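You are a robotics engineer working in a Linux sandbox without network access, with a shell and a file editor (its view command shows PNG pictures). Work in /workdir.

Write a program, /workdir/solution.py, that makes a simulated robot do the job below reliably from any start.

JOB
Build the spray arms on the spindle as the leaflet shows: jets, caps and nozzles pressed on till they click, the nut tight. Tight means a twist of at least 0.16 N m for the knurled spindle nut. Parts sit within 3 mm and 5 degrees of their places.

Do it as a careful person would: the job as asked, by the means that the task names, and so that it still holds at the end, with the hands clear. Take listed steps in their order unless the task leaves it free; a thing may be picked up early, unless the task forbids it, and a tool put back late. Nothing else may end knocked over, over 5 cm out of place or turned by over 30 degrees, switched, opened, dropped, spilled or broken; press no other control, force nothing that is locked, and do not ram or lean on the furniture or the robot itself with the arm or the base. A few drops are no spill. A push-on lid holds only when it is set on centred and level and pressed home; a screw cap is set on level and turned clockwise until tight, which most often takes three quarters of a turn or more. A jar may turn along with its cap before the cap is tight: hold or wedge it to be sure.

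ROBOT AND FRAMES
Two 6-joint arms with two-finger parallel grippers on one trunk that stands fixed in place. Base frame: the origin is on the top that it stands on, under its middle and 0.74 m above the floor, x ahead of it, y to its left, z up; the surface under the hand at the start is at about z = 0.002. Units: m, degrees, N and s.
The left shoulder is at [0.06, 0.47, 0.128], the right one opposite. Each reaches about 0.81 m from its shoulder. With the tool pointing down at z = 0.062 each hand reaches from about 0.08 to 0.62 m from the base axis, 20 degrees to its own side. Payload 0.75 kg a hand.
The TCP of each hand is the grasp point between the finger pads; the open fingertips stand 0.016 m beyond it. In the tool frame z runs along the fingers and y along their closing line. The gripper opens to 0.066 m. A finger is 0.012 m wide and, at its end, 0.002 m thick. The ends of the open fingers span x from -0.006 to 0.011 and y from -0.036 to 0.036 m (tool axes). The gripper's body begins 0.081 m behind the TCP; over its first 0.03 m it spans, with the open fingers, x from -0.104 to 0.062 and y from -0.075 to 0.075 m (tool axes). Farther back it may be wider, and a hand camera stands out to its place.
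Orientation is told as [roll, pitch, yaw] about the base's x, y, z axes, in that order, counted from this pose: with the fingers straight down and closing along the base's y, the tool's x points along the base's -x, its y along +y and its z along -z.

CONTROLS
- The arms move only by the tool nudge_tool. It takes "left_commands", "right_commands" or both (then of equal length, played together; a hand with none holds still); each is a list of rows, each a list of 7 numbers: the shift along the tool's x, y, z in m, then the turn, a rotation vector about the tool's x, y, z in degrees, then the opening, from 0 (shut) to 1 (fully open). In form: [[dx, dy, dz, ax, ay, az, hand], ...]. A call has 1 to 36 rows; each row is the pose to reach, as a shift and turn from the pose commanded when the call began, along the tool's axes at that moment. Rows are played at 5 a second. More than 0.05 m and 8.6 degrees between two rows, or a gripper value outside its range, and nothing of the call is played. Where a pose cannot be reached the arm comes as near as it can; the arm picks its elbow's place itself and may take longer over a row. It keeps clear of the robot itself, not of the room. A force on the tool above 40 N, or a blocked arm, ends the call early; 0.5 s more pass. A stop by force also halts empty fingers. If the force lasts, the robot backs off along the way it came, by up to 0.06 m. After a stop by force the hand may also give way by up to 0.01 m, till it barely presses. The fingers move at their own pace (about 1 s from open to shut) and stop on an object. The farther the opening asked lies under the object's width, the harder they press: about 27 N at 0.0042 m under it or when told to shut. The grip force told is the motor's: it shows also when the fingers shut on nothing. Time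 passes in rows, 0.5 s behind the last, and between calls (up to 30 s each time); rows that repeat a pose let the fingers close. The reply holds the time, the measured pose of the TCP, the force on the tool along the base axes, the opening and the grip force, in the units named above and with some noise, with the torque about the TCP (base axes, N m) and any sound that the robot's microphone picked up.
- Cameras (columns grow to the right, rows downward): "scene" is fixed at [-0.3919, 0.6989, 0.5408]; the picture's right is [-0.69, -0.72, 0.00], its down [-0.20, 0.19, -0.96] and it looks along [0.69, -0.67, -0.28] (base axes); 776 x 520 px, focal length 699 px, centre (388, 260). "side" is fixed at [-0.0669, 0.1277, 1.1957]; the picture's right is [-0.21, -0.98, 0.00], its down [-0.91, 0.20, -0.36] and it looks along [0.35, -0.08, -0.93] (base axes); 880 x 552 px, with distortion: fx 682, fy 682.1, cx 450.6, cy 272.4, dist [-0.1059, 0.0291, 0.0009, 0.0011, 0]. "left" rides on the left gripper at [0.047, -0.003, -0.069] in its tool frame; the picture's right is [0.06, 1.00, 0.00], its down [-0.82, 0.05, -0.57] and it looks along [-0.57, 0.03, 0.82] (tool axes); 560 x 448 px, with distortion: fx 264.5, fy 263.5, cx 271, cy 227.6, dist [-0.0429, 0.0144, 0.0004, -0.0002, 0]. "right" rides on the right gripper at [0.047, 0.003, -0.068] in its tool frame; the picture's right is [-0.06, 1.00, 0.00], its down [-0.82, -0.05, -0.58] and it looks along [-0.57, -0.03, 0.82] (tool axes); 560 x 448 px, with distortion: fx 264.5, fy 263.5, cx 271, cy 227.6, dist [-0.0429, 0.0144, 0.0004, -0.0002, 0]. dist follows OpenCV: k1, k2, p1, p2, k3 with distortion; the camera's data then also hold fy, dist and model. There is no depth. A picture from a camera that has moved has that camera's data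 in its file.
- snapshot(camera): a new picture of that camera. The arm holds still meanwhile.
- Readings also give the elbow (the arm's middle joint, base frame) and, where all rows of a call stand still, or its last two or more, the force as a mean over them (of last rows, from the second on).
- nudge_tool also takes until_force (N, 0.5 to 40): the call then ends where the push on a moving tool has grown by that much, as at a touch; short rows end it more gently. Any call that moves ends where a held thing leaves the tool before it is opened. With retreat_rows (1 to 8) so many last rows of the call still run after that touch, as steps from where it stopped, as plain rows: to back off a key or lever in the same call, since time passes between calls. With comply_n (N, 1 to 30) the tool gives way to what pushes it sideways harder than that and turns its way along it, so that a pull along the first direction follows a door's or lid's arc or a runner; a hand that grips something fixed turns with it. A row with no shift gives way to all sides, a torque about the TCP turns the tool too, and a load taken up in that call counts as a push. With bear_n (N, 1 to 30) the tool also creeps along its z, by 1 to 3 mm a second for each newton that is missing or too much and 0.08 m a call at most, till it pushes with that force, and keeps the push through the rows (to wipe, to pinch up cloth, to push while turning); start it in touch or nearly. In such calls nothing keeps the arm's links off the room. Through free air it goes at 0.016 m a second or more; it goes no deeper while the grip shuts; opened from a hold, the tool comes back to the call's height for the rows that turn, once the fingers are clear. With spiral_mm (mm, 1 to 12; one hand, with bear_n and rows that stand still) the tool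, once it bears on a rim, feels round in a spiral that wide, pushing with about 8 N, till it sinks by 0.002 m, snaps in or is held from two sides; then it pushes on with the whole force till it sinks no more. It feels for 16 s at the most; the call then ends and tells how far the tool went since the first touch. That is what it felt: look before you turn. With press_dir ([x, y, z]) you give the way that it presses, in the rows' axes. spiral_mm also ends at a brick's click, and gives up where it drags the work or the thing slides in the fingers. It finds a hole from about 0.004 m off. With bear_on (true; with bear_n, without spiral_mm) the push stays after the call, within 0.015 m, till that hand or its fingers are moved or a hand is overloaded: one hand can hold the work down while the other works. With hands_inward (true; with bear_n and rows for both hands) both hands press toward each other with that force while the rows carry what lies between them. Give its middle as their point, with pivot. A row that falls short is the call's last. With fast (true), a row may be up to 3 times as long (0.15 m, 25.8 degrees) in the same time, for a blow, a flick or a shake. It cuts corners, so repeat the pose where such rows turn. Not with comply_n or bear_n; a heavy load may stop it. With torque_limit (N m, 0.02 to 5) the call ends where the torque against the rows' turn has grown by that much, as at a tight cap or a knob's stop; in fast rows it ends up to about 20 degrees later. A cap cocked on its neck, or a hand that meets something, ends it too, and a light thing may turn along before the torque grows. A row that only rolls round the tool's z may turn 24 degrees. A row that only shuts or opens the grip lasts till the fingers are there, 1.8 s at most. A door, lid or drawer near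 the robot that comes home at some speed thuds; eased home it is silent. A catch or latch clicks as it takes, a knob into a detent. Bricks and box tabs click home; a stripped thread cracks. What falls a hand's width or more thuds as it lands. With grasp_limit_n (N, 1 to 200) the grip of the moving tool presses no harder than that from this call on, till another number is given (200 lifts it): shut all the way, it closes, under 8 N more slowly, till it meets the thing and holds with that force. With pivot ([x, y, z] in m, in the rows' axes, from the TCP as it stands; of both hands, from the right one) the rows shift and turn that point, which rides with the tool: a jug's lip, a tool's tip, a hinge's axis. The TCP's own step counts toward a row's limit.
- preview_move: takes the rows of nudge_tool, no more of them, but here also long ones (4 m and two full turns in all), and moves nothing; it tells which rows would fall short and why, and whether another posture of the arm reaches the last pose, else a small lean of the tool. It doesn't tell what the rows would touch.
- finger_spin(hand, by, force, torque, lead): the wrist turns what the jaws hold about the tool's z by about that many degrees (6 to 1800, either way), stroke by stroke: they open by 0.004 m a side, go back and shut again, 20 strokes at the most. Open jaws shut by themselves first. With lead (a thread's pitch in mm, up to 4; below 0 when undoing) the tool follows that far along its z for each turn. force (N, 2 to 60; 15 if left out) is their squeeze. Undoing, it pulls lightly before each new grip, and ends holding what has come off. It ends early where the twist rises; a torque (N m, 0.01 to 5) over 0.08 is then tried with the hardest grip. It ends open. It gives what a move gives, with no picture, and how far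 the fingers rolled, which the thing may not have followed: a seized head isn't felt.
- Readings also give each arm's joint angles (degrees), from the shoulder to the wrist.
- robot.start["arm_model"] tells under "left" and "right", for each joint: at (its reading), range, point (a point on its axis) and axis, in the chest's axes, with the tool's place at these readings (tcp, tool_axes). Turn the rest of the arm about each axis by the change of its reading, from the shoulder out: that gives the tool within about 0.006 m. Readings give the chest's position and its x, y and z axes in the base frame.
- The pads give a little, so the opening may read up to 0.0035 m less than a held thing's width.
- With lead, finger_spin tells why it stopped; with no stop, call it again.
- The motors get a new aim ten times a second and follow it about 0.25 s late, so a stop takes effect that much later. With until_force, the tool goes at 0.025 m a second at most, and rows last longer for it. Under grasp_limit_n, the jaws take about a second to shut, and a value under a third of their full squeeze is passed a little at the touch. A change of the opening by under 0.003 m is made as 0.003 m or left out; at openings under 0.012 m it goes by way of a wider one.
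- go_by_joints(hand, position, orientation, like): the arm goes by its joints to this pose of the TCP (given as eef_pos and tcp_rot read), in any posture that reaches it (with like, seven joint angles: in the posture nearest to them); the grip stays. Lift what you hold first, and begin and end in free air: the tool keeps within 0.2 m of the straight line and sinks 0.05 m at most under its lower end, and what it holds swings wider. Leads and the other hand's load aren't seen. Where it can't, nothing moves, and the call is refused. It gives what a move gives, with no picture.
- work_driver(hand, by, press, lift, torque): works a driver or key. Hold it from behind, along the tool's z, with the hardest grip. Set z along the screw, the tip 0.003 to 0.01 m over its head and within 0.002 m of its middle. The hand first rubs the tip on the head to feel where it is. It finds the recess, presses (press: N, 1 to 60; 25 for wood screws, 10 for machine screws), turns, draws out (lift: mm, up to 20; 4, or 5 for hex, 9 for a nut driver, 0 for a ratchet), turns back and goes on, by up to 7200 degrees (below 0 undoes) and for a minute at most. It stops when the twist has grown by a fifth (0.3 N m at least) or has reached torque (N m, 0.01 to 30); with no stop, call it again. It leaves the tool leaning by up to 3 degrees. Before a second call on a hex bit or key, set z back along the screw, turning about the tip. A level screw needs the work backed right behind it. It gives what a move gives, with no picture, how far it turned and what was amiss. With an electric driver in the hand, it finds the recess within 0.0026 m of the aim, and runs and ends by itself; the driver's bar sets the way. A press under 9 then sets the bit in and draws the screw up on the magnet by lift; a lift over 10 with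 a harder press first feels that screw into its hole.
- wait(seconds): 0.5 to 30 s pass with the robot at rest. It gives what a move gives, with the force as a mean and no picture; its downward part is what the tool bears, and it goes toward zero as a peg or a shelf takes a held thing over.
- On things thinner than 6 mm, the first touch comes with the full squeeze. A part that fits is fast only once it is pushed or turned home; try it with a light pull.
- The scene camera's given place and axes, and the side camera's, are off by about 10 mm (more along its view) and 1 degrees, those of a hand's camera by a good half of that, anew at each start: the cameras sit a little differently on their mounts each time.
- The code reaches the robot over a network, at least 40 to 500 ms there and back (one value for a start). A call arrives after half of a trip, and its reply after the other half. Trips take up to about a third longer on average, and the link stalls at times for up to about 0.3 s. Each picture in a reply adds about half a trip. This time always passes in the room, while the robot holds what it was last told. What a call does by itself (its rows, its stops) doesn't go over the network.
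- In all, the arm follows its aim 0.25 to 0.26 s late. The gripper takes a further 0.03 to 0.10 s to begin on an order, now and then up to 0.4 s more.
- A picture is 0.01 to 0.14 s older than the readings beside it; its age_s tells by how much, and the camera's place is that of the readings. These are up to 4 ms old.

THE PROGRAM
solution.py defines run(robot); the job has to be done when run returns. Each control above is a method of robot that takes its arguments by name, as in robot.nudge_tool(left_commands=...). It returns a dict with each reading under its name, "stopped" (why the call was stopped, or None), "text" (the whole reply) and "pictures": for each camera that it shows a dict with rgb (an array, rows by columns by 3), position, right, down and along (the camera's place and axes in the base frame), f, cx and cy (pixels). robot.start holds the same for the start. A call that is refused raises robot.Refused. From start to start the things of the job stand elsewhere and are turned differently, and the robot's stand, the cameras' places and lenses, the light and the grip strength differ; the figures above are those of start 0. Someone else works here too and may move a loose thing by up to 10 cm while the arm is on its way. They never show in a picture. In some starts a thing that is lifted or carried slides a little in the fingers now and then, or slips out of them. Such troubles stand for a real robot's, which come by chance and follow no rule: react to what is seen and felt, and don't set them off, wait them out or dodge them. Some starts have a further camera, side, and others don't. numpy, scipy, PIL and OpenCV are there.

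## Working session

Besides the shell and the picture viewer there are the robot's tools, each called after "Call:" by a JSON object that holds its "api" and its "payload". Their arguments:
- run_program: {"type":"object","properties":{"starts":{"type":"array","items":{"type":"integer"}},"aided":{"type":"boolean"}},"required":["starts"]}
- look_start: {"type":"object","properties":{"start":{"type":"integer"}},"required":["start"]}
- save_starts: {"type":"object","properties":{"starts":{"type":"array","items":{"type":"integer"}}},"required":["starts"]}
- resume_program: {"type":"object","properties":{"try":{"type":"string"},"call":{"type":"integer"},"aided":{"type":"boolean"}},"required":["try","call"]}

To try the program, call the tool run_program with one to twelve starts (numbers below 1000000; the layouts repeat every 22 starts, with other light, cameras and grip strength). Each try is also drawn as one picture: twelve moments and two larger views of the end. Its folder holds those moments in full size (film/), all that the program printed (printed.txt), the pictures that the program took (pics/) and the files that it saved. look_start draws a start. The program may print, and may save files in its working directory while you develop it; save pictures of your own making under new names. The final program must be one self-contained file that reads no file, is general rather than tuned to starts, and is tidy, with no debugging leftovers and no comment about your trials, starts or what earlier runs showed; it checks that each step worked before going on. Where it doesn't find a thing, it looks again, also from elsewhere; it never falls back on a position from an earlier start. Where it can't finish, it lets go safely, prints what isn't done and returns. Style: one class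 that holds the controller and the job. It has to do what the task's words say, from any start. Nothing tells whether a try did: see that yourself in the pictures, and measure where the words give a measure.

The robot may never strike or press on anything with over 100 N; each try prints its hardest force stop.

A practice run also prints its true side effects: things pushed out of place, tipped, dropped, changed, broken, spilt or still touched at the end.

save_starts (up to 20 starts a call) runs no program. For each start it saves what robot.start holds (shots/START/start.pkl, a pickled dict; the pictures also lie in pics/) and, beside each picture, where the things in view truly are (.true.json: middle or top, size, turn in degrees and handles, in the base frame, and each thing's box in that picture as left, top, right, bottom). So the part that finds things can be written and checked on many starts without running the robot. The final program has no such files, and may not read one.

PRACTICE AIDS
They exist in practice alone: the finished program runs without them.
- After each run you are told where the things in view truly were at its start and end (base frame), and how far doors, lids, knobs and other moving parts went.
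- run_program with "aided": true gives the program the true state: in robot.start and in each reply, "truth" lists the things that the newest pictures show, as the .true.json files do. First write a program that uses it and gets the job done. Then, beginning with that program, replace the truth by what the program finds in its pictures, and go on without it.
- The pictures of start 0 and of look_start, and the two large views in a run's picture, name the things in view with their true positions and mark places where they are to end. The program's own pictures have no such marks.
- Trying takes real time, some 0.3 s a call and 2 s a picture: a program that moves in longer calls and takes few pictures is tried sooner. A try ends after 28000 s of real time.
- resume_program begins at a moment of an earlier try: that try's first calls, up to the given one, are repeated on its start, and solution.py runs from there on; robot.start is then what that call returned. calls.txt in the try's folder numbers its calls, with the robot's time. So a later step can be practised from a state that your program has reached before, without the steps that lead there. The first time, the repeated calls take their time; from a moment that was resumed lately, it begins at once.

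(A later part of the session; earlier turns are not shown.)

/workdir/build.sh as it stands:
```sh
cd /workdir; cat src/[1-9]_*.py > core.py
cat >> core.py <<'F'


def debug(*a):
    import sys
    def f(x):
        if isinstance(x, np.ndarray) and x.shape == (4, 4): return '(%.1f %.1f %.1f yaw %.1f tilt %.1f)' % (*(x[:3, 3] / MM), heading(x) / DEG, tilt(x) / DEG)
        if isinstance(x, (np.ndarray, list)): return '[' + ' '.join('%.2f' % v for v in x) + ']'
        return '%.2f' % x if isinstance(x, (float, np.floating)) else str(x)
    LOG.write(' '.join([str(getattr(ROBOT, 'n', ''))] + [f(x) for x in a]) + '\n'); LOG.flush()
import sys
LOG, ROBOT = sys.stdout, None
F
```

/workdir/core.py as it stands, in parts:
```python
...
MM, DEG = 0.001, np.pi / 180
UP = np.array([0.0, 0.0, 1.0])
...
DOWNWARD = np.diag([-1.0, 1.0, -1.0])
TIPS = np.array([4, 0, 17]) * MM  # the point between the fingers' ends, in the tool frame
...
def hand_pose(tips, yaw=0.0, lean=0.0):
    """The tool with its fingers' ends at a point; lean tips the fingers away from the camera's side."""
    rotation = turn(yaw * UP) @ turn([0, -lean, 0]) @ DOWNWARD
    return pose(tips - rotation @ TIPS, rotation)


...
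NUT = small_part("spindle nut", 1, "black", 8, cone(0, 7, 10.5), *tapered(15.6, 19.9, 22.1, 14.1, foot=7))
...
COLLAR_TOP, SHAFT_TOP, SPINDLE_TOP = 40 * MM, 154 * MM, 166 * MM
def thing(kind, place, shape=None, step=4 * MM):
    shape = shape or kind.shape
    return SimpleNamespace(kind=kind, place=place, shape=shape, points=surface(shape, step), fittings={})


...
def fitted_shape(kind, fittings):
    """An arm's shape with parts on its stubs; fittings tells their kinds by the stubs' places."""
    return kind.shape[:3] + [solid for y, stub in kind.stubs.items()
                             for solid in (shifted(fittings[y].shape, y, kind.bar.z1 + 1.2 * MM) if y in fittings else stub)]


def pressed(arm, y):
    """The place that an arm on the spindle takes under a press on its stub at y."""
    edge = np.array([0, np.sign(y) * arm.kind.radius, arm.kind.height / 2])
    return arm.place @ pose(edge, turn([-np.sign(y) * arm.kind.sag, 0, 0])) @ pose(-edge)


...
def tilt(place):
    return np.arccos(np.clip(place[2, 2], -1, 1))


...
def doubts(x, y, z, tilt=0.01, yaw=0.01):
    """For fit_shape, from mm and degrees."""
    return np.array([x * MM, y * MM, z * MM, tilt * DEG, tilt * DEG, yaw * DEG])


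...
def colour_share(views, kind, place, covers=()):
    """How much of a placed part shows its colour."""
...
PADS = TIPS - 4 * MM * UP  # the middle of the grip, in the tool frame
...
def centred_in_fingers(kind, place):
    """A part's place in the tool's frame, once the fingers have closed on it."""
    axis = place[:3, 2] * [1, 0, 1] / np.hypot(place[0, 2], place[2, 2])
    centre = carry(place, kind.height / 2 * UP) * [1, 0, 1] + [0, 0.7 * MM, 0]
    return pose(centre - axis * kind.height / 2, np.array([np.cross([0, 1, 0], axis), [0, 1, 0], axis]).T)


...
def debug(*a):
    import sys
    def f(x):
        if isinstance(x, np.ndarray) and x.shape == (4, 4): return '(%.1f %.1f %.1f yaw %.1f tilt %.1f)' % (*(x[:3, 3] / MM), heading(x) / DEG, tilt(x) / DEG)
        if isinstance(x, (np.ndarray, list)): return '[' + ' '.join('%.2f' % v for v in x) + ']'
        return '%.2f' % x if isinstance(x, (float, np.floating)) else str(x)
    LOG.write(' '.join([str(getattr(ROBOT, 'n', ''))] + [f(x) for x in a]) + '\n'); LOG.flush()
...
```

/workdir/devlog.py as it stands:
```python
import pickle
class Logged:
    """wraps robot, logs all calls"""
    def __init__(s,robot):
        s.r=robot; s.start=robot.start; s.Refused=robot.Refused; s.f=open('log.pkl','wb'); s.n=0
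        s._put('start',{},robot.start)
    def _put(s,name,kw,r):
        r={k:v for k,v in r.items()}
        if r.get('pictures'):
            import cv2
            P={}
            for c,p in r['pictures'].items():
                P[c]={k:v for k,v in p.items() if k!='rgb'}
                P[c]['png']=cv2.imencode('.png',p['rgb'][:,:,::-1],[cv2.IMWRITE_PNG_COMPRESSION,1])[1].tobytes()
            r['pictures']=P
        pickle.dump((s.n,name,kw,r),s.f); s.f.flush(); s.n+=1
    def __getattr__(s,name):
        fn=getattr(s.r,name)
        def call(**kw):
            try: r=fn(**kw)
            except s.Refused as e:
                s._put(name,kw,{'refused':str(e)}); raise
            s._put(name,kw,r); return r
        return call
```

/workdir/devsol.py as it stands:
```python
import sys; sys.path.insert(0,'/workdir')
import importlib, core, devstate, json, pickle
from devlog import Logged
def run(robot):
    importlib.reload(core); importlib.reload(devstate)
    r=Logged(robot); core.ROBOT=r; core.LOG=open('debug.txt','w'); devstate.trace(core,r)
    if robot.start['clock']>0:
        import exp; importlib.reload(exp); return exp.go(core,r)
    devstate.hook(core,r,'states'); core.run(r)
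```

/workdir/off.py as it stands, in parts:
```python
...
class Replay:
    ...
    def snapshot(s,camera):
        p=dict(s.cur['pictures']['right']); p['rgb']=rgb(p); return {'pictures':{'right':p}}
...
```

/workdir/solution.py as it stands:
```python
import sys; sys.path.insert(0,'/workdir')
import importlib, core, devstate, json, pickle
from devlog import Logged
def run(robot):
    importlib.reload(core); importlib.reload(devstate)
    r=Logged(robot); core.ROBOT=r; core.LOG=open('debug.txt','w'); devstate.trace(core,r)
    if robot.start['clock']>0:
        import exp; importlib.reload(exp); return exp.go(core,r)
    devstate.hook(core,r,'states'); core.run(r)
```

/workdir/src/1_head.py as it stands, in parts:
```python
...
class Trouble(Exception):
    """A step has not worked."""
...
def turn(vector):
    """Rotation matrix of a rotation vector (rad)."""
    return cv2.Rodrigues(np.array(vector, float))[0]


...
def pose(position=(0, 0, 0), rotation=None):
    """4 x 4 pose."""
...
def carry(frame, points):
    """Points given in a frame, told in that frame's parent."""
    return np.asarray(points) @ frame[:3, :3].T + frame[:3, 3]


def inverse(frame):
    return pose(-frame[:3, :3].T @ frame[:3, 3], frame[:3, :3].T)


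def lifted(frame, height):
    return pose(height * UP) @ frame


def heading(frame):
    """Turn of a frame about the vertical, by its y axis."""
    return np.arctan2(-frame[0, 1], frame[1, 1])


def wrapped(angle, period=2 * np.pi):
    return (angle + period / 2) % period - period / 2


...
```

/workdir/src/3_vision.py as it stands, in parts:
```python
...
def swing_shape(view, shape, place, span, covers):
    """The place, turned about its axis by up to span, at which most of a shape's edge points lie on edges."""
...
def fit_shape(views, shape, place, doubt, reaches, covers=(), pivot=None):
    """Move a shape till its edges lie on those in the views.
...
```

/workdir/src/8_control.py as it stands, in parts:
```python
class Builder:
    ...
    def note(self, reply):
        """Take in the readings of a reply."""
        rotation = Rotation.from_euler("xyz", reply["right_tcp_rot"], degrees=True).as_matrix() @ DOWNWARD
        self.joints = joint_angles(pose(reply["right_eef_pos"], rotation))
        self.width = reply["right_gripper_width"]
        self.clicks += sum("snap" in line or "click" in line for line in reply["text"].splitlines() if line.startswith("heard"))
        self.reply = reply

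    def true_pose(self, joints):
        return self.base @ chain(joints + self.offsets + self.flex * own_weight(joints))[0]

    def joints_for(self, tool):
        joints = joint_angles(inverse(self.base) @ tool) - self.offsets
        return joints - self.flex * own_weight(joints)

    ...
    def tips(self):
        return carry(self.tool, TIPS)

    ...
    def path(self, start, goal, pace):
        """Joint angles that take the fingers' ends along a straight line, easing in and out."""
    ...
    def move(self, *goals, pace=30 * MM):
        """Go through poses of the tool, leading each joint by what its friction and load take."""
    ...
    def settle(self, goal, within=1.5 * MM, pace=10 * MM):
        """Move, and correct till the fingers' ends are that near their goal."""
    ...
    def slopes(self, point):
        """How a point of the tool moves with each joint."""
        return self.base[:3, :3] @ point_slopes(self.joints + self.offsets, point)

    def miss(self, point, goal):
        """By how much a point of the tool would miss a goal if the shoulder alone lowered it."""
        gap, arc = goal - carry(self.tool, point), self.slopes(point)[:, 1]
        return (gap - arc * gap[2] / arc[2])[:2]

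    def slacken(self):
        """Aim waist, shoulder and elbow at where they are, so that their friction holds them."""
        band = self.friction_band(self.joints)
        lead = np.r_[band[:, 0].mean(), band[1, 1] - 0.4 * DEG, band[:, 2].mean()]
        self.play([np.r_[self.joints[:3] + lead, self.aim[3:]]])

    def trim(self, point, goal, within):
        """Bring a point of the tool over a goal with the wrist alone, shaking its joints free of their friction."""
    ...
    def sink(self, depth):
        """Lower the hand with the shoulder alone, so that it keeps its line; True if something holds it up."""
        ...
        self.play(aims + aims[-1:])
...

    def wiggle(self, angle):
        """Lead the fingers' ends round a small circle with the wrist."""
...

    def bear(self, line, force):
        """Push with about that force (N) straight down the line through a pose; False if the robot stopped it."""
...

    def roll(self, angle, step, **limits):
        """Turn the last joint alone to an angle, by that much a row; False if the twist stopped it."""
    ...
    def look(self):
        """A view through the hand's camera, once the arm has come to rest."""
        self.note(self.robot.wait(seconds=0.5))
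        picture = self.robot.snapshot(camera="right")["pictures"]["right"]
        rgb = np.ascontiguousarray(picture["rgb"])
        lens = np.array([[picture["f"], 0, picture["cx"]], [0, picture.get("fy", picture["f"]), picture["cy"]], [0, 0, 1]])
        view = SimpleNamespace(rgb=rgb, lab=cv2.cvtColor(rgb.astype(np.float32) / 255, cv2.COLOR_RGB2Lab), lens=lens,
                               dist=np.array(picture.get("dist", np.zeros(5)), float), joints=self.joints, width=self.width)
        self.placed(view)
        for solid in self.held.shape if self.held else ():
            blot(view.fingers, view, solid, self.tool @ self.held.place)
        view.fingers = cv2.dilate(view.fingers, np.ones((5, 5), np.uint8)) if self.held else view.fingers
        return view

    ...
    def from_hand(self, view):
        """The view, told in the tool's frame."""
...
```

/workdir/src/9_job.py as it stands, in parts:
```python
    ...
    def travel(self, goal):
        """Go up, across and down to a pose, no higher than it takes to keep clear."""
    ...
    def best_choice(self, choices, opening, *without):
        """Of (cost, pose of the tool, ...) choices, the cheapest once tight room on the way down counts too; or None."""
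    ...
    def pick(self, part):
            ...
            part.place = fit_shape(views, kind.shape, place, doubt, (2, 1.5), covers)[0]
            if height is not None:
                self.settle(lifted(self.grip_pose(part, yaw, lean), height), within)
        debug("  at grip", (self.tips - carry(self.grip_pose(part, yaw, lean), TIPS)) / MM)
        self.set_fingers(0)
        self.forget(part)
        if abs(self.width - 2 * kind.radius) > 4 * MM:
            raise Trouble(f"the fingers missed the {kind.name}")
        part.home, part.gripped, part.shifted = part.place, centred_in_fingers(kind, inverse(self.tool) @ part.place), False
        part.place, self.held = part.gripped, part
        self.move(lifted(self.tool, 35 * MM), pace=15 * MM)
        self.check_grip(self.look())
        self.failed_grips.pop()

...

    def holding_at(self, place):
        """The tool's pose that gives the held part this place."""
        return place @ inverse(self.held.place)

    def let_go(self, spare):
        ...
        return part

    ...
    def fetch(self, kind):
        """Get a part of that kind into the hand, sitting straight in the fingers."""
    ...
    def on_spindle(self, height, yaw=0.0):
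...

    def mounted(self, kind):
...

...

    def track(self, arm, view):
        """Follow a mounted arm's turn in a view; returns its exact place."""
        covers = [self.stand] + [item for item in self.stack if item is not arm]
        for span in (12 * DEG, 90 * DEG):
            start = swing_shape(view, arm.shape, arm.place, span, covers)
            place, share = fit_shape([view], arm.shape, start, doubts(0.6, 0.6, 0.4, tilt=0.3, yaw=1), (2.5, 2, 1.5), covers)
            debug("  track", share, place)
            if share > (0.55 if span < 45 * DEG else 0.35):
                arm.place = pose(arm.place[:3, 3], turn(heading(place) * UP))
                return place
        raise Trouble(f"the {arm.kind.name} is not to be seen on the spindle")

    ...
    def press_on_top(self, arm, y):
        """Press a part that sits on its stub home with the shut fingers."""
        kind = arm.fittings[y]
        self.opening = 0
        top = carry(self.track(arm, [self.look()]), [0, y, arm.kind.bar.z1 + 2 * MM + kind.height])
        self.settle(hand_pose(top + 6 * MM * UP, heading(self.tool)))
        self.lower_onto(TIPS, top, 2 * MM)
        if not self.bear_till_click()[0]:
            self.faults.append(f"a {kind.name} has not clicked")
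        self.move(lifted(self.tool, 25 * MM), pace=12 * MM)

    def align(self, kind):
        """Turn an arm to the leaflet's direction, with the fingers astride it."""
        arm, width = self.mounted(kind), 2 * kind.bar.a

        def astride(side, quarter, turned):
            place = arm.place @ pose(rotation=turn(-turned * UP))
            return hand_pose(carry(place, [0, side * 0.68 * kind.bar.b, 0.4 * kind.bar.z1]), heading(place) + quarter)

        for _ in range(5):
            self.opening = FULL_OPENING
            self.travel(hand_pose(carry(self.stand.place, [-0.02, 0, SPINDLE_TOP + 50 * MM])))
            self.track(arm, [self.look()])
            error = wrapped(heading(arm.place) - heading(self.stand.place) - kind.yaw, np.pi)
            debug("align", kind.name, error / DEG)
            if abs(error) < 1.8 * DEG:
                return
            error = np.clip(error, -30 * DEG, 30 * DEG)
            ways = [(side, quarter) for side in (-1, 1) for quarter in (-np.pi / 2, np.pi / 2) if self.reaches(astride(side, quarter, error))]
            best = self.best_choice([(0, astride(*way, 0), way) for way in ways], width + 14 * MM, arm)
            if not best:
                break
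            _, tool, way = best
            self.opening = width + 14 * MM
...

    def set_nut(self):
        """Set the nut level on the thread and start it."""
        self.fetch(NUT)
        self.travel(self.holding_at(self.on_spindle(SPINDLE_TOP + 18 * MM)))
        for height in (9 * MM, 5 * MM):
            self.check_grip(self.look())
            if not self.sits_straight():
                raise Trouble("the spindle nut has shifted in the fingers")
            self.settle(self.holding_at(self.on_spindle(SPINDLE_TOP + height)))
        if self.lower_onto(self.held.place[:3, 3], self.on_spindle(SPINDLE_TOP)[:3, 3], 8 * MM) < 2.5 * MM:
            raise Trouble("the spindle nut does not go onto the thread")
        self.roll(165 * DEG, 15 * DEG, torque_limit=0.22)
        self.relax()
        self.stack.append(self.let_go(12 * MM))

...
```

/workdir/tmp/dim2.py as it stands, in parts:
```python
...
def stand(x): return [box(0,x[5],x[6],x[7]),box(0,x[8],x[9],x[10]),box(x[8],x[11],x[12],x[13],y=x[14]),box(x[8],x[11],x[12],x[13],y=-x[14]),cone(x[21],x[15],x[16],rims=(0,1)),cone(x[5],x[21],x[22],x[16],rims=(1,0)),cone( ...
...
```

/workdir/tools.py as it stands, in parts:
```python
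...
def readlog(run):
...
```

```bash
cd /workdir; cp src/9_job.py old/9_job_030.py; cp src/8_control.py old/8_control_030.py; python - <<'E'
import re
p='src/9_job.py'; s=open(p).read()
def sub(a,b,new):
    global s
    i=s.index(a); j=s.index(b,i); s=s[:i]+new+s[j:]

sub('        part.home, part.gripped, part.shifted','    def holding_at','''        part.home, part.place = part.place, centred_in_fingers(kind, inverse(self.tool) @ part.place)
        part.gripped, part.share = fit_shape([self.from_hand(self.look())], kind.shape, part.place,
                                             doubts(0.7, 0.7, 0.3, tilt=0.7, yaw=2 if kind.stubs else 0.01), (4, 2.5, 1.5, 1.5), pivot=PADS)
        debug("  gripped", part.share, part.gripped[:3, 3] / MM, part.gripped[:3, 2] / DEG, (part.gripped - part.place)[:3, 3] / MM)
        part.place, self.held = part.gripped, part
        self.move(lifted(self.tool, 35 * MM), pace=15 * MM)
        self.check_grip(self.look())
        self.failed_grips.pop()

    def check_grip(self, view):
        """See how the held part sits between the fingers, where it may have slid or tipped."""
        held, view = self.held, self.from_hand(view)
        doubt = np.array([0.15 * MM, 0.7 * MM, 2.5 * MM, 0.5 * DEG, 4 * DEG, (2 if held.kind.stubs else 0.01) * DEG])

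        def fit(angle, slide, across=0):
            start = pose(PADS, turn([0, angle * DEG, 0])) @ pose(np.array([across, 0, slide]) * MM - PADS) @ held.gripped
            place, share = fit_shape([view], held.shape, start, doubt, (5, 3, 2, 1.5), pivot=PADS)
            return share - 0.002 * abs(angle) - 0.004 * np.hypot(slide, 3 * across), place

        share, place = fit(0, 0)
        if share < 0.8 * held.share:
            fits = [fit(angle, slide) for angle in (0, -10, 10, -22, 22, -36, 36) for slide in (0, 3, -3, 6, 9)]
            fits += [fit(0, slide, across) for slide in (0, 3) for across in (-3, -1.5, 1.5, 3)]
            share, place = max(fits, key=lambda result: result[0])
            debug("  SHIFT", share, (place[:3, 3] - held.gripped[:3, 3]) / MM, place[:3, 2] / DEG)
            if share < 0.3:
                raise Trouble(f"the {held.kind.name} does not sit right in the fingers")
        held.place = place
        debug("  held", share, held.place[:3, 3] / MM, held.place[:3, 2] / DEG, self.width / MM)

    def sits_straight(self):
        held = self.held
        return bool(held.kind.stubs) or (tilt(pose(rotation=DOWNWARD) @ held.place) < 5.5 * DEG
                                         and abs(held.place[2, 3] - TIPS[2] - held.kind.grip - 0.5 * MM) < 3.5 * MM)

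    def expect_straight(self, view):
        self.check_grip(view)
        if not self.sits_straight():
            raise Trouble(f"the {self.held.kind.name} has shifted in the fingers")

''')

sub('    def track(self','    def align(self','''    def track(self, arm, view, load=None):
        """Follow a mounted arm's turn in a view, with the stub at load pressed on; returns its exact place."""
        covers = [self.stand] + [item for item in self.stack if item is not arm]
        start, doubt = (arm.place, doubts(0.6, 0.6, 0.4, 0.3, 1)) if load is None else (pressed(arm, load), doubts(0.6, 0.6, 0.4, 1, 1))
        for span in (12 * DEG, 90 * DEG):
            place, share = fit_shape([view], arm.shape, swing_shape(view, arm.shape, start, span, covers), doubt, (2.5, 2, 1.5), covers)
            debug("  track", share, place)
            if share > (0.55 if span < 45 * DEG else 0.35):
                arm.place = pose(arm.place[:3, 3], turn(heading(place) * UP))
                return place
        raise Trouble(f"the {arm.kind.name} is not to be seen on the spindle")

    def skew(self, arm):
        """By how much a mounted arm is turned from the leaflet's direction."""
        return wrapped(heading(arm.place) - heading(self.stand.place) - arm.kind.yaw, np.pi)

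    def fit_out(self, arm, fittings):
        vars(arm).update(vars(thing(arm.kind, arm.place, fitted_shape(arm.kind, fittings))), fittings=fittings)

    def lower(self, goal, point, depth):
        """Lower the hand through a pose, a point of it true to its line, and on by depth or more; True if something holds it up."""
        joints, target = self.joints_for(goal), carry(goal, point)
        joints[1] += 11 * MM / self.slopes(TIPS)[2, 1]
        self.settle(self.true_pose(joints), 2 * MM)
        self.slacken()
        self.trim(point, target, 0.45 * MM)
        debug("  miss", self.miss(point, target) / MM)
        held_up = self.sink(carry(self.tool, point)[2] - target[2] + depth)
        for _ in range(12):
            debug("  sink", (carry(self.tool, point) - target) / MM, held_up, self.reply["right_ft_force"][2])
            if held_up or carry(self.tool, point)[2] < target[2] - depth - 9 * MM:
                break
            held_up = self.sink(2 * MM)
        return held_up

    def work_in(self, point, level):
        """Wiggle while a point of the tool is held up above a level."""
        for angle in (0.4, 0.55):
            if carry(self.tool, point)[2] > level:
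                self.wiggle(angle * DEG)
                debug("  wiggle", (carry(self.tool, point)[2] - level) / MM)

    def bear_till_click(self, most, travel):
        """Push harder step by step, up to a force and a travel, then ease off; True if it clicked."""
        clicks, line = self.clicks, self.tool
        for force in range(6, most + 1, 4):
            going = self.bear(line, force) and self.tips[2] > carry(line, TIPS)[2] - travel
            debug("  bear", force, self.tips / MM, self.reply["right_ft_force"][2], self.clicks - clicks)
            if self.clicks > clicks or not going:
                break
        self.bear(line, -2)
        return self.clicks > clicks

    def over_stub(self, arm, y, quarter, top=None):
        """The place of a part with its foot on a stub's top, leaning as the arm will under it, and turned by quarter."""
        top = carry(arm.place, [0, y, arm.kind.stub_top]) if top is None else top
        return pose(top, pressed(arm, y)[:3, :3] @ turn(quarter * UP))

    def way_to_press(self, arm, y, tool_for, opening):
        """How to turn the hand from an arm's direction for a press: if there is room, so that the fingers close along the arm."""
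        ways = [(quarter, tool_for(lifted(self.over_stub(arm, y, quarter), -10 * MM))) for quarter in np.array([0, 90, 180, -90]) * DEG]
        choices = [(4 * abs(np.sin(quarter)) + abs(heading(tool) - 10 * DEG), tool, quarter) for quarter, tool in ways]
        best = self.best_choice(choices, opening, arm)
        if not best:
            raise Trouble(f"there is no room for the hand over the {arm.kind.name}")
        return best[2]

    def seen_on_stub(self, arm, y):
        """How far aside from a stub's top, how deep below it and how much tilted the held part is seen to be."""
        view = self.look()
        self.check_grip(view)
        place = inverse(self.track(arm, view, y) @ pose([0, y, arm.kind.stub_top])) @ self.tool @ self.held.place
        debug("  on stub", place[:3, 3] / MM, tilt(place) / DEG)
        return np.hypot(*place[:2, 3]), -place[2, 3], tilt(place)

    def set_on_stub(self, arm, y):
        """Lower the held part onto a stub, till it is seen to have gone over it."""
        quarter, clicks, aside = self.way_to_press(arm, y, self.holding_at, self.width + 7 * MM), self.clicks, pose([12 * MM, 0, 16 * MM])
        debug("press", self.held.kind.name, y / MM, quarter / DEG)
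        self.travel(self.holding_at(self.over_stub(arm, y, quarter) @ aside))
        for tried in range(6):
            view = self.look()
            self.expect_straight(view)
            place, share = fit_shape([view], arm.kind.stubs[y], self.track(arm, view), doubts(0.4, 0.4, 0.05), (2, 1.5, 1.5))
            top, loaded = (carry(frame, [0, y, arm.kind.stub_top])[2] for frame in (arm.place, pressed(arm, y)))
            goal = self.over_stub(arm, y, quarter, [*carry(place, [0, y, arm.kind.stub_top])[:2], top])
            debug("  stub", share, carry(place, [0, y, arm.kind.stub_top]) / MM, top / MM)
            foot = self.held.place[:3, 3]
            if self.lower(self.holding_at(goal), foot, top - loaded + 3 * MM) and self.clicks == clicks:
                self.work_in(foot, loaded - 2.5 * MM)
                off, depth, lean = self.seen_on_stub(arm, y)
                if lean < 6 * DEG and (depth > 2.5 * MM and off < 2.5 * MM or tried > 0 and off < 1.5 * MM):
                    return
            if self.clicks > clicks:
                return
            debug("  MISSED")
            self.move(lifted(self.tool, 20 * MM), self.holding_at(goal @ aside), pace=8 * MM)
        raise Trouble(f"the {self.held.kind.name} does not go onto its stub")

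    def press(self, arm_kind, y):
        """Press the leaflet's part onto a stub of an arm till it clicks."""
        arm, kind = self.mounted(arm_kind), arm_kind.fittings[y]
        if y not in arm.fittings:
            if abs(self.skew(arm)) > 7 * DEG:
                self.align(arm_kind, 4 * DEG)
            self.fetch(kind)
            clicks = self.clicks
            self.set_on_stub(arm, y)
            clicked = self.clicks > clicks or self.bear_till_click(26, 7 * MM)
            if not clicked:
                off, depth, lean = self.seen_on_stub(arm, y)
                if off > 2.5 * MM or depth < 2 * MM or lean > 9 * DEG:
                    raise Trouble(f"the {kind.name} jams on its stub")
            self.let_go(7 * MM)
            self.fit_out(arm, {**arm.fittings, y: kind})
            self.move(lifted(self.tool, 35 * MM), pace=12 * MM)
            if clicked:
                return
        if not any(self.press_on_top(arm, y) for _ in range(3)):
            self.faults.append(f"a {kind.name} has not been heard to click")

    def press_on_top(self, arm, y):
        """Press a part that sits on its stub home with the shut fingers; True if it clicked."""
        kind, self.opening = arm.fittings[y], 0

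        def tool_for(place):
            return place @ hand_pose((kind.height - 4 * MM) * UP)

        quarter = self.way_to_press(arm, y, tool_for, 0)
        self.travel(tool_for(self.over_stub(arm, y, quarter) @ pose([12 * MM, 0, 18 * MM])))
        view = self.look()
        place, share = fit_shape([view], kind.shape, self.track(arm, view) @ pose([0, y, arm.kind.bar.z1 + 3 * MM]),
                                 doubts(0.4, 0.4, 2.5, tilt=2), (5, 3, 2, 1.5))
        debug("top", kind.name, y / MM, quarter / DEG, share, colour_share([view], kind, place), (inverse(arm.place) @ place)[:3, 3] / MM, place)
        if share < 0.3 or colour_share([view], kind, place) < 0.2:
            self.fit_out(arm, {other: part for other, part in arm.fittings.items() if other != y})
            self.lost_at = place[:3, 3]
            raise Trouble(f"the {kind.name} has come off its stub")
        clicks, top = self.clicks, carry(place, kind.height * UP)
        if self.lower(self.over_stub(arm, y, quarter, top) @ hand_pose(0 * UP), TIPS, abs(y) * arm.kind.sag) and self.clicks == clicks:
            self.bear_till_click(34, 7 * MM)
        self.move(lifted(self.tool, 25 * MM), pace=12 * MM)
        return self.clicks > clicks

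''')
s=s.replace('''    def align(self, kind):
''','''    def align(self, kind, within=1.8 * DEG):
''').replace('''            self.track(arm, [self.look()])
            error = wrapped(heading(arm.place) - heading(self.stand.place) - kind.yaw, np.pi)
''','''            self.track(arm, self.look())
            error = self.skew(arm)
''').replace("if abs(error) < 1.8 * DEG:","if abs(error) < within:")
sub('    def set_nut(self','        self.roll(165','''    def set_nut(self):
        """Set the nut level on the thread and start it."""
        self.fetch(NUT)
        self.travel(self.holding_at(self.on_spindle(SPINDLE_TOP + 15 * MM)))
        self.expect_straight(self.look())
        foot = self.held.place[:3, 3]
        held_up = self.lower(self.holding_at(self.on_spindle(SPINDLE_TOP)), foot, 3 * MM)
        self.work_in(foot, SPINDLE_TOP - 3 * MM)
        if not held_up or carry(self.tool, foot)[2] > SPINDLE_TOP - 2.5 * MM:
            raise Trouble("the spindle nut does not go onto the thread")
''')
open(p,'w').write(s)
p='src/8_control.py'; s=open(p).read()
s=s.replace('''        self.clicks += sum("snap" in line or "click" in line for line in reply["text"].splitlines() if line.startswith("heard"))
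        self.reply = reply
''','''        self.reply = self.listen(reply)

    def listen(self, reply):
        """Count the clicks that a reply tells of."""
        self.clicks += sum("snap" in line or "click" in line for line in reply["text"].splitlines() if line.startswith("heard"))
        return reply
''').replace('''self.robot.snapshot(camera="right")["pictures"]''','''self.listen(self.robot.snapshot(camera="right"))["pictures"]''')
open(p,'w').write(s)
E
sh build.sh; python -c "import core"; python - <<'E'
import sys; sys.path.insert(0,'/workdir')
from tools import *
from collections import Counter
C=Counter()
for run in ('025_start2','025_start8','025_start15','025_start5'):
    for n,name,kw,r in readlog(run):
        for l in r.get('text','').splitlines():
            if 'heard' in l: C[(name,l)]+=1
    print(run,n,r.get('clock'))
print(C)
L=readlog('025_start2')
print([r['text'] for n,name,kw,r in L if name=='snapshot'][3])
E
grep -n -B2 -A22 "pick spindle nut" runs/025_start2/debug.txt | cut -c1-120 | tail -30
```

```text
025_start2 994 1518.0
025_start8 1406 2007.8
025_start15 1221 1753.2
025_start5 998 1463.0
Counter({('nudge_tool', 'heard: snap'): 32, ('nudge_tool', 'heard: thud'): 1})
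taken
618-897   down [1.22 0.14 -1.02] [0.00 0.40 4.40]
619-900   on spindle 0.93 [0.21 0.20 -0.77] 0.04
620:901 pick spindle nut (224.8 -373.6 1.6 yaw -0.0 tilt 0.7) 0.00 0.00 47.20
621-903   seen 0.87 (224.9 -373.1 1.4 yaw 0.0 tilt 0.4)
622-905   seen 0.83 (225.1 -373.2 1.1 yaw 0.0 tilt 0.5)
623-907   seen 0.85 (225.0 -373.2 1.2 yaw 0.0 tilt 0.6)
624-907   at grip [0.13 0.40 -0.25]
625-910   held 0.81 [-0.36 0.74 24.07] [-1.08 -0.03 -57.29] 29.90
626-912   held 0.71 [-0.49 0.69 24.58] [-1.16 -0.05 -57.28] 29.90
627-914   held 0.73 [-0.45 0.62 24.52] [-1.11 0.01 -57.28] 29.90
628-918   sink [-0.38 -0.28 5.54] -0.82 -0.50
629-919   sink [-0.17 -0.07 3.64] -0.25 2.80
630-920   sink [-0.16 -0.13 -1.46] -2.72 -4.40
631-921   sink [0.72 -0.52 -4.76] -1.88 1.00
632-922   sink [0.72 -0.52 -4.86] 1.53 4.70
633-923   sink [0.74 -0.57 -4.95] 3.00 7.40
634-924   sink [0.74 -0.57 -4.95] 5.50 11.20
635-929   nut 0.78 (341.3 -229.9 161.2 yaw 0.0 tilt 0.0)
636-932   stroke True 149.26 0.07
637-936   nut 0.78 (341.4 -229.9 160.2 yaw 0.0 tilt 0.0)
638-941   stroke True 149.49 0.04
639-945   nut 0.81 (341.4 -229.9 159.2 yaw 0.0 tilt 0.0)
640-948   stroke True 149.31 0.04
641-952   nut 0.80 (341.4 -230.1 158.2 yaw 0.0 tilt 0.0)
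642-955   stroke True 149.21 0.05
```

```bash
cd /workdir; cp old/8_control_030.py src/8_control.py; sh build.sh; python -c "import core"; python -m pyflakes core.py 2>&1 | head; cmp solution.py devsol.py
```

```text
python3.13: No module named pyflakes
```

Call:
{"api": "run_program", "payload": {"starts": [8]}}

```text
start 8: the program ran to its end; ended at 1385 s after 1151 calls; force stops 0; side effects: none; picture: runs/031_start8/film.png
truly, at the start (base frame, m): bearing ring middle [0.184, -0.074, 0.006], turned -79.0 degrees; wash arm middle [0.479, -0.079, 0.015], turned -91.0 degrees; spacer sleeve middle [0.233, -0.077, 0.013], turned -101.0 degrees; bearing ring middle [0.124, -0.34, 0.006], turned -125.0 degrees; rinse arm middle [0.489, -0.38, 0.017], turned -93.0 degrees; thrust washer middle [0.326, -0.448, 0.007], turned 112.0 degrees; drive jet middle [0.401, -0.349, 0.011], turned -126.0 degrees; wash jet middle [0.211, -0.139, 0.009], turned 153.0 degrees; wash jet middle [0.427, -0.244, 0.011], turned -58.0 degrees; wash jet middle [0.209, -0.315, 0.009], turned -53.0 degrees; wash jet middle [0.193, -0.22, 0.009], turned -168.0 degrees; drive jet middle [0.24, -0.19, 0.011], turned 55.0 degrees; flushing cap middle [0.313, 0.069, 0.01], turned 88.0 degrees; flushing cap middle [0.109, -0.083, 0.008], turned 66.0 degrees; rinse nozzle middle [0.44, -0.438, 0.011], turned 81.0 degrees; rinse nozzle middle [0.252, -0.366, 0.011], turned -125.0 degrees
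truly, at the end (base frame, m): bearing ring middle [0.342, -0.23, 0.048], turned -68.0 degrees; wash arm middle [0.342, -0.23, 0.067], turned -91.0 degrees; spacer sleeve middle [0.342, -0.23, 0.091], turned -100.0 degrees; bearing ring middle [0.342, -0.23, 0.108], turned -180.0 degrees; rinse arm middle [0.342, -0.23, 0.129], turned 180.0 degrees; thrust washer middle [0.342, -0.23, 0.148], turned 163.0 degrees; drive jet middle [0.344, -0.118, 0.081], turned 45.0 degrees; wash jet middle [0.341, -0.31, 0.081], turned -116.0 degrees; wash jet middle [0.343, -0.182, 0.081], turned -168.0 degrees; wash jet middle [0.344, -0.15, 0.081], turned 37.0 degrees; wash jet middle [0.341, -0.278, 0.081], turned -76.0 degrees; drive jet middle [0.34, -0.342, 0.081], turned 46.0 degrees; flushing cap middle [0.345, -0.084, 0.08], turned 89.0 degrees; flushing cap middle [0.34, -0.376, 0.08], turned 67.0 degrees; rinse nozzle middle [0.288, -0.23, 0.138], turned 161.0 degrees; rinse nozzle middle [0.397, -0.23, 0.138], turned -35.0 degrees
Trouble: the rinse nozzle has shifted in the fingers
Trouble: the rinse nozzle jams on its stub
Trouble: the rinse nozzle has shifted in the fingers
Trouble: the rinse nozzle jams on its stub
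The spray arms are built.
```

```bash
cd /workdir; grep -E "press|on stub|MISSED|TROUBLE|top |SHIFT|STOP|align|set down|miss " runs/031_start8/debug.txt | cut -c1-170
```

```text
96 set down (252.0 -122.0 0.5 yaw 0.0 tilt 0.1) (257.5 -122.5 20.8 yaw -0.0 tilt 179.8)
181 press flushing cap -146.00 0.00
191   miss [0.00 -0.22]
198   on stub [0.86 0.50 -8.22] 1.73
224 set down (272.0 -76.0 0.5 yaw -0.0 tilt 0.1) (273.9 -76.2 24.2 yaw -0.0 tilt 167.0)
248 press flushing cap 146.00 0.00
255   miss [-0.02 0.30]
262   on stub [0.95 -0.17 -8.11] 1.39
283 press drive jet -112.00 0.00
290   miss [0.06 -0.04]
297   on stub [-0.10 -0.00 -6.63] 1.83
322 press drive jet 112.00 0.00
329   miss [-0.44 0.02]
337   on stub [-0.16 0.24 -6.65] 1.32
357 press wash jet -80.00 90.00
367   miss [0.04 -0.05]
374   on stub [0.13 -0.08 -6.32] 1.17
400 press wash jet 80.00 90.00
407   miss [0.09 0.42]
415   on stub [-0.01 0.14 -6.70] 0.66
441 press wash jet -48.00 90.00
449   miss [0.31 0.30]
456   on stub [0.04 -0.19 -6.37] 0.32
480 press wash jet 48.00 -90.00
488   miss [0.29 0.26]
495   on stub [0.08 -0.11 -7.02] 1.80
625 press rinse nozzle -100.00 0.00
633   miss [0.25 -0.27]
640   on stub [0.58 0.41 -3.80] 1.77
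663 press rinse nozzle 100.00 0.00
669   miss [0.15 0.41]
675   on stub [-2.52 -2.01 -0.40] 5.48
675   MISSED
678   SHIFT 0.76 [-0.90 -0.15 -1.14] [8.31 -0.08 -56.69]
678 TROUBLE the rinse nozzle has shifted in the fingers
680 set down (252.0 -122.0 0.5 yaw 120.0 tilt 0.1) (250.1 -118.0 18.6 yaw 120.0 tilt 171.7)
705 press rinse nozzle 100.00 0.00
713   miss [-0.08 -0.16]
719   on stub [0.24 -0.19 -2.79] 2.47
728   SHIFT 0.51 [1.11 -0.66 -3.77] [-22.56 -0.04 -52.67]
728   on stub [-1.21 -0.51 -7.35] 24.98
728 TROUBLE the rinse nozzle jams on its stub
730 set down (254.0 -116.0 4.2 yaw 0.0 tilt 0.0) (253.6 -115.9 20.7 yaw -0.0 tilt 156.8)
753 press rinse nozzle 100.00 0.00
760   miss [-0.00 -0.42]
766   on stub [0.22 -0.23 -2.81] 6.02
766   MISSED
769 TROUBLE the rinse nozzle has shifted in the fingers
771 set down (238.0 -116.0 0.5 yaw -0.0 tilt 0.1) (243.6 -116.5 20.4 yaw -0.0 tilt 172.2)
794 press rinse nozzle 100.00 0.00
802   miss [-0.31 -0.16]
807   on stub [-0.17 0.25 -1.21] 1.68
807   MISSED
815   miss [-0.21 0.07]
821   on stub [-0.25 0.24 -0.91] 2.35
830   SHIFT 0.51 [2.63 -0.35 -1.59] [-20.06 -0.03 -53.67]
830   on stub [-2.42 -0.52 -11.94] 22.87
830 TROUBLE the rinse nozzle jams on its stub
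832 set down (240.0 -116.0 0.5 yaw 0.0 tilt 0.0) (239.8 -116.0 20.9 yaw -0.0 tilt 159.5)
854 press rinse nozzle 100.00 0.00
861   miss [0.14 -0.29]
867   on stub [6.52 -0.68 -1.20] 5.90
867   MISSED
874   miss [0.32 -0.03]
879   on stub [0.03 0.22 -1.44] 2.18
888   SHIFT 0.72 [0.14 -0.07 -5.20] [-3.18 0.01 -57.21]
888   on stub [-1.20 0.14 -4.11] 1.87
893 top rinse nozzle 100.00 0.00 0.92 0.85 [0.37 100.43 19.78] (234.7 -223.0 131.8 yaw 91.8 tilt 4.7)
897   miss [-0.02 0.18]
925 press rinse nozzle -55.00 0.00
931   miss [-0.01 -0.08]
939   on stub [-0.08 -0.31 -3.98] 1.53
962 press rinse nozzle 55.00 0.00
970   miss [-0.07 -0.25]
976   on stub [0.32 0.25 -3.84] 4.43
985   SHIFT 0.83 [0.26 -0.19 -5.62] [-6.75 0.02 -56.90]
985   on stub [0.37 0.29 -6.13] 7.36
990 top rinse nozzle 55.00 0.00 0.94 0.81 [-0.24 55.21 18.84] (280.0 -222.8 130.8 yaw 92.2 tilt 4.9)
996   miss [-0.15 0.06]
1070   miss [0.03 0.27]
1148 align wash arm -0.94
1151 align rinse arm 0.03
```

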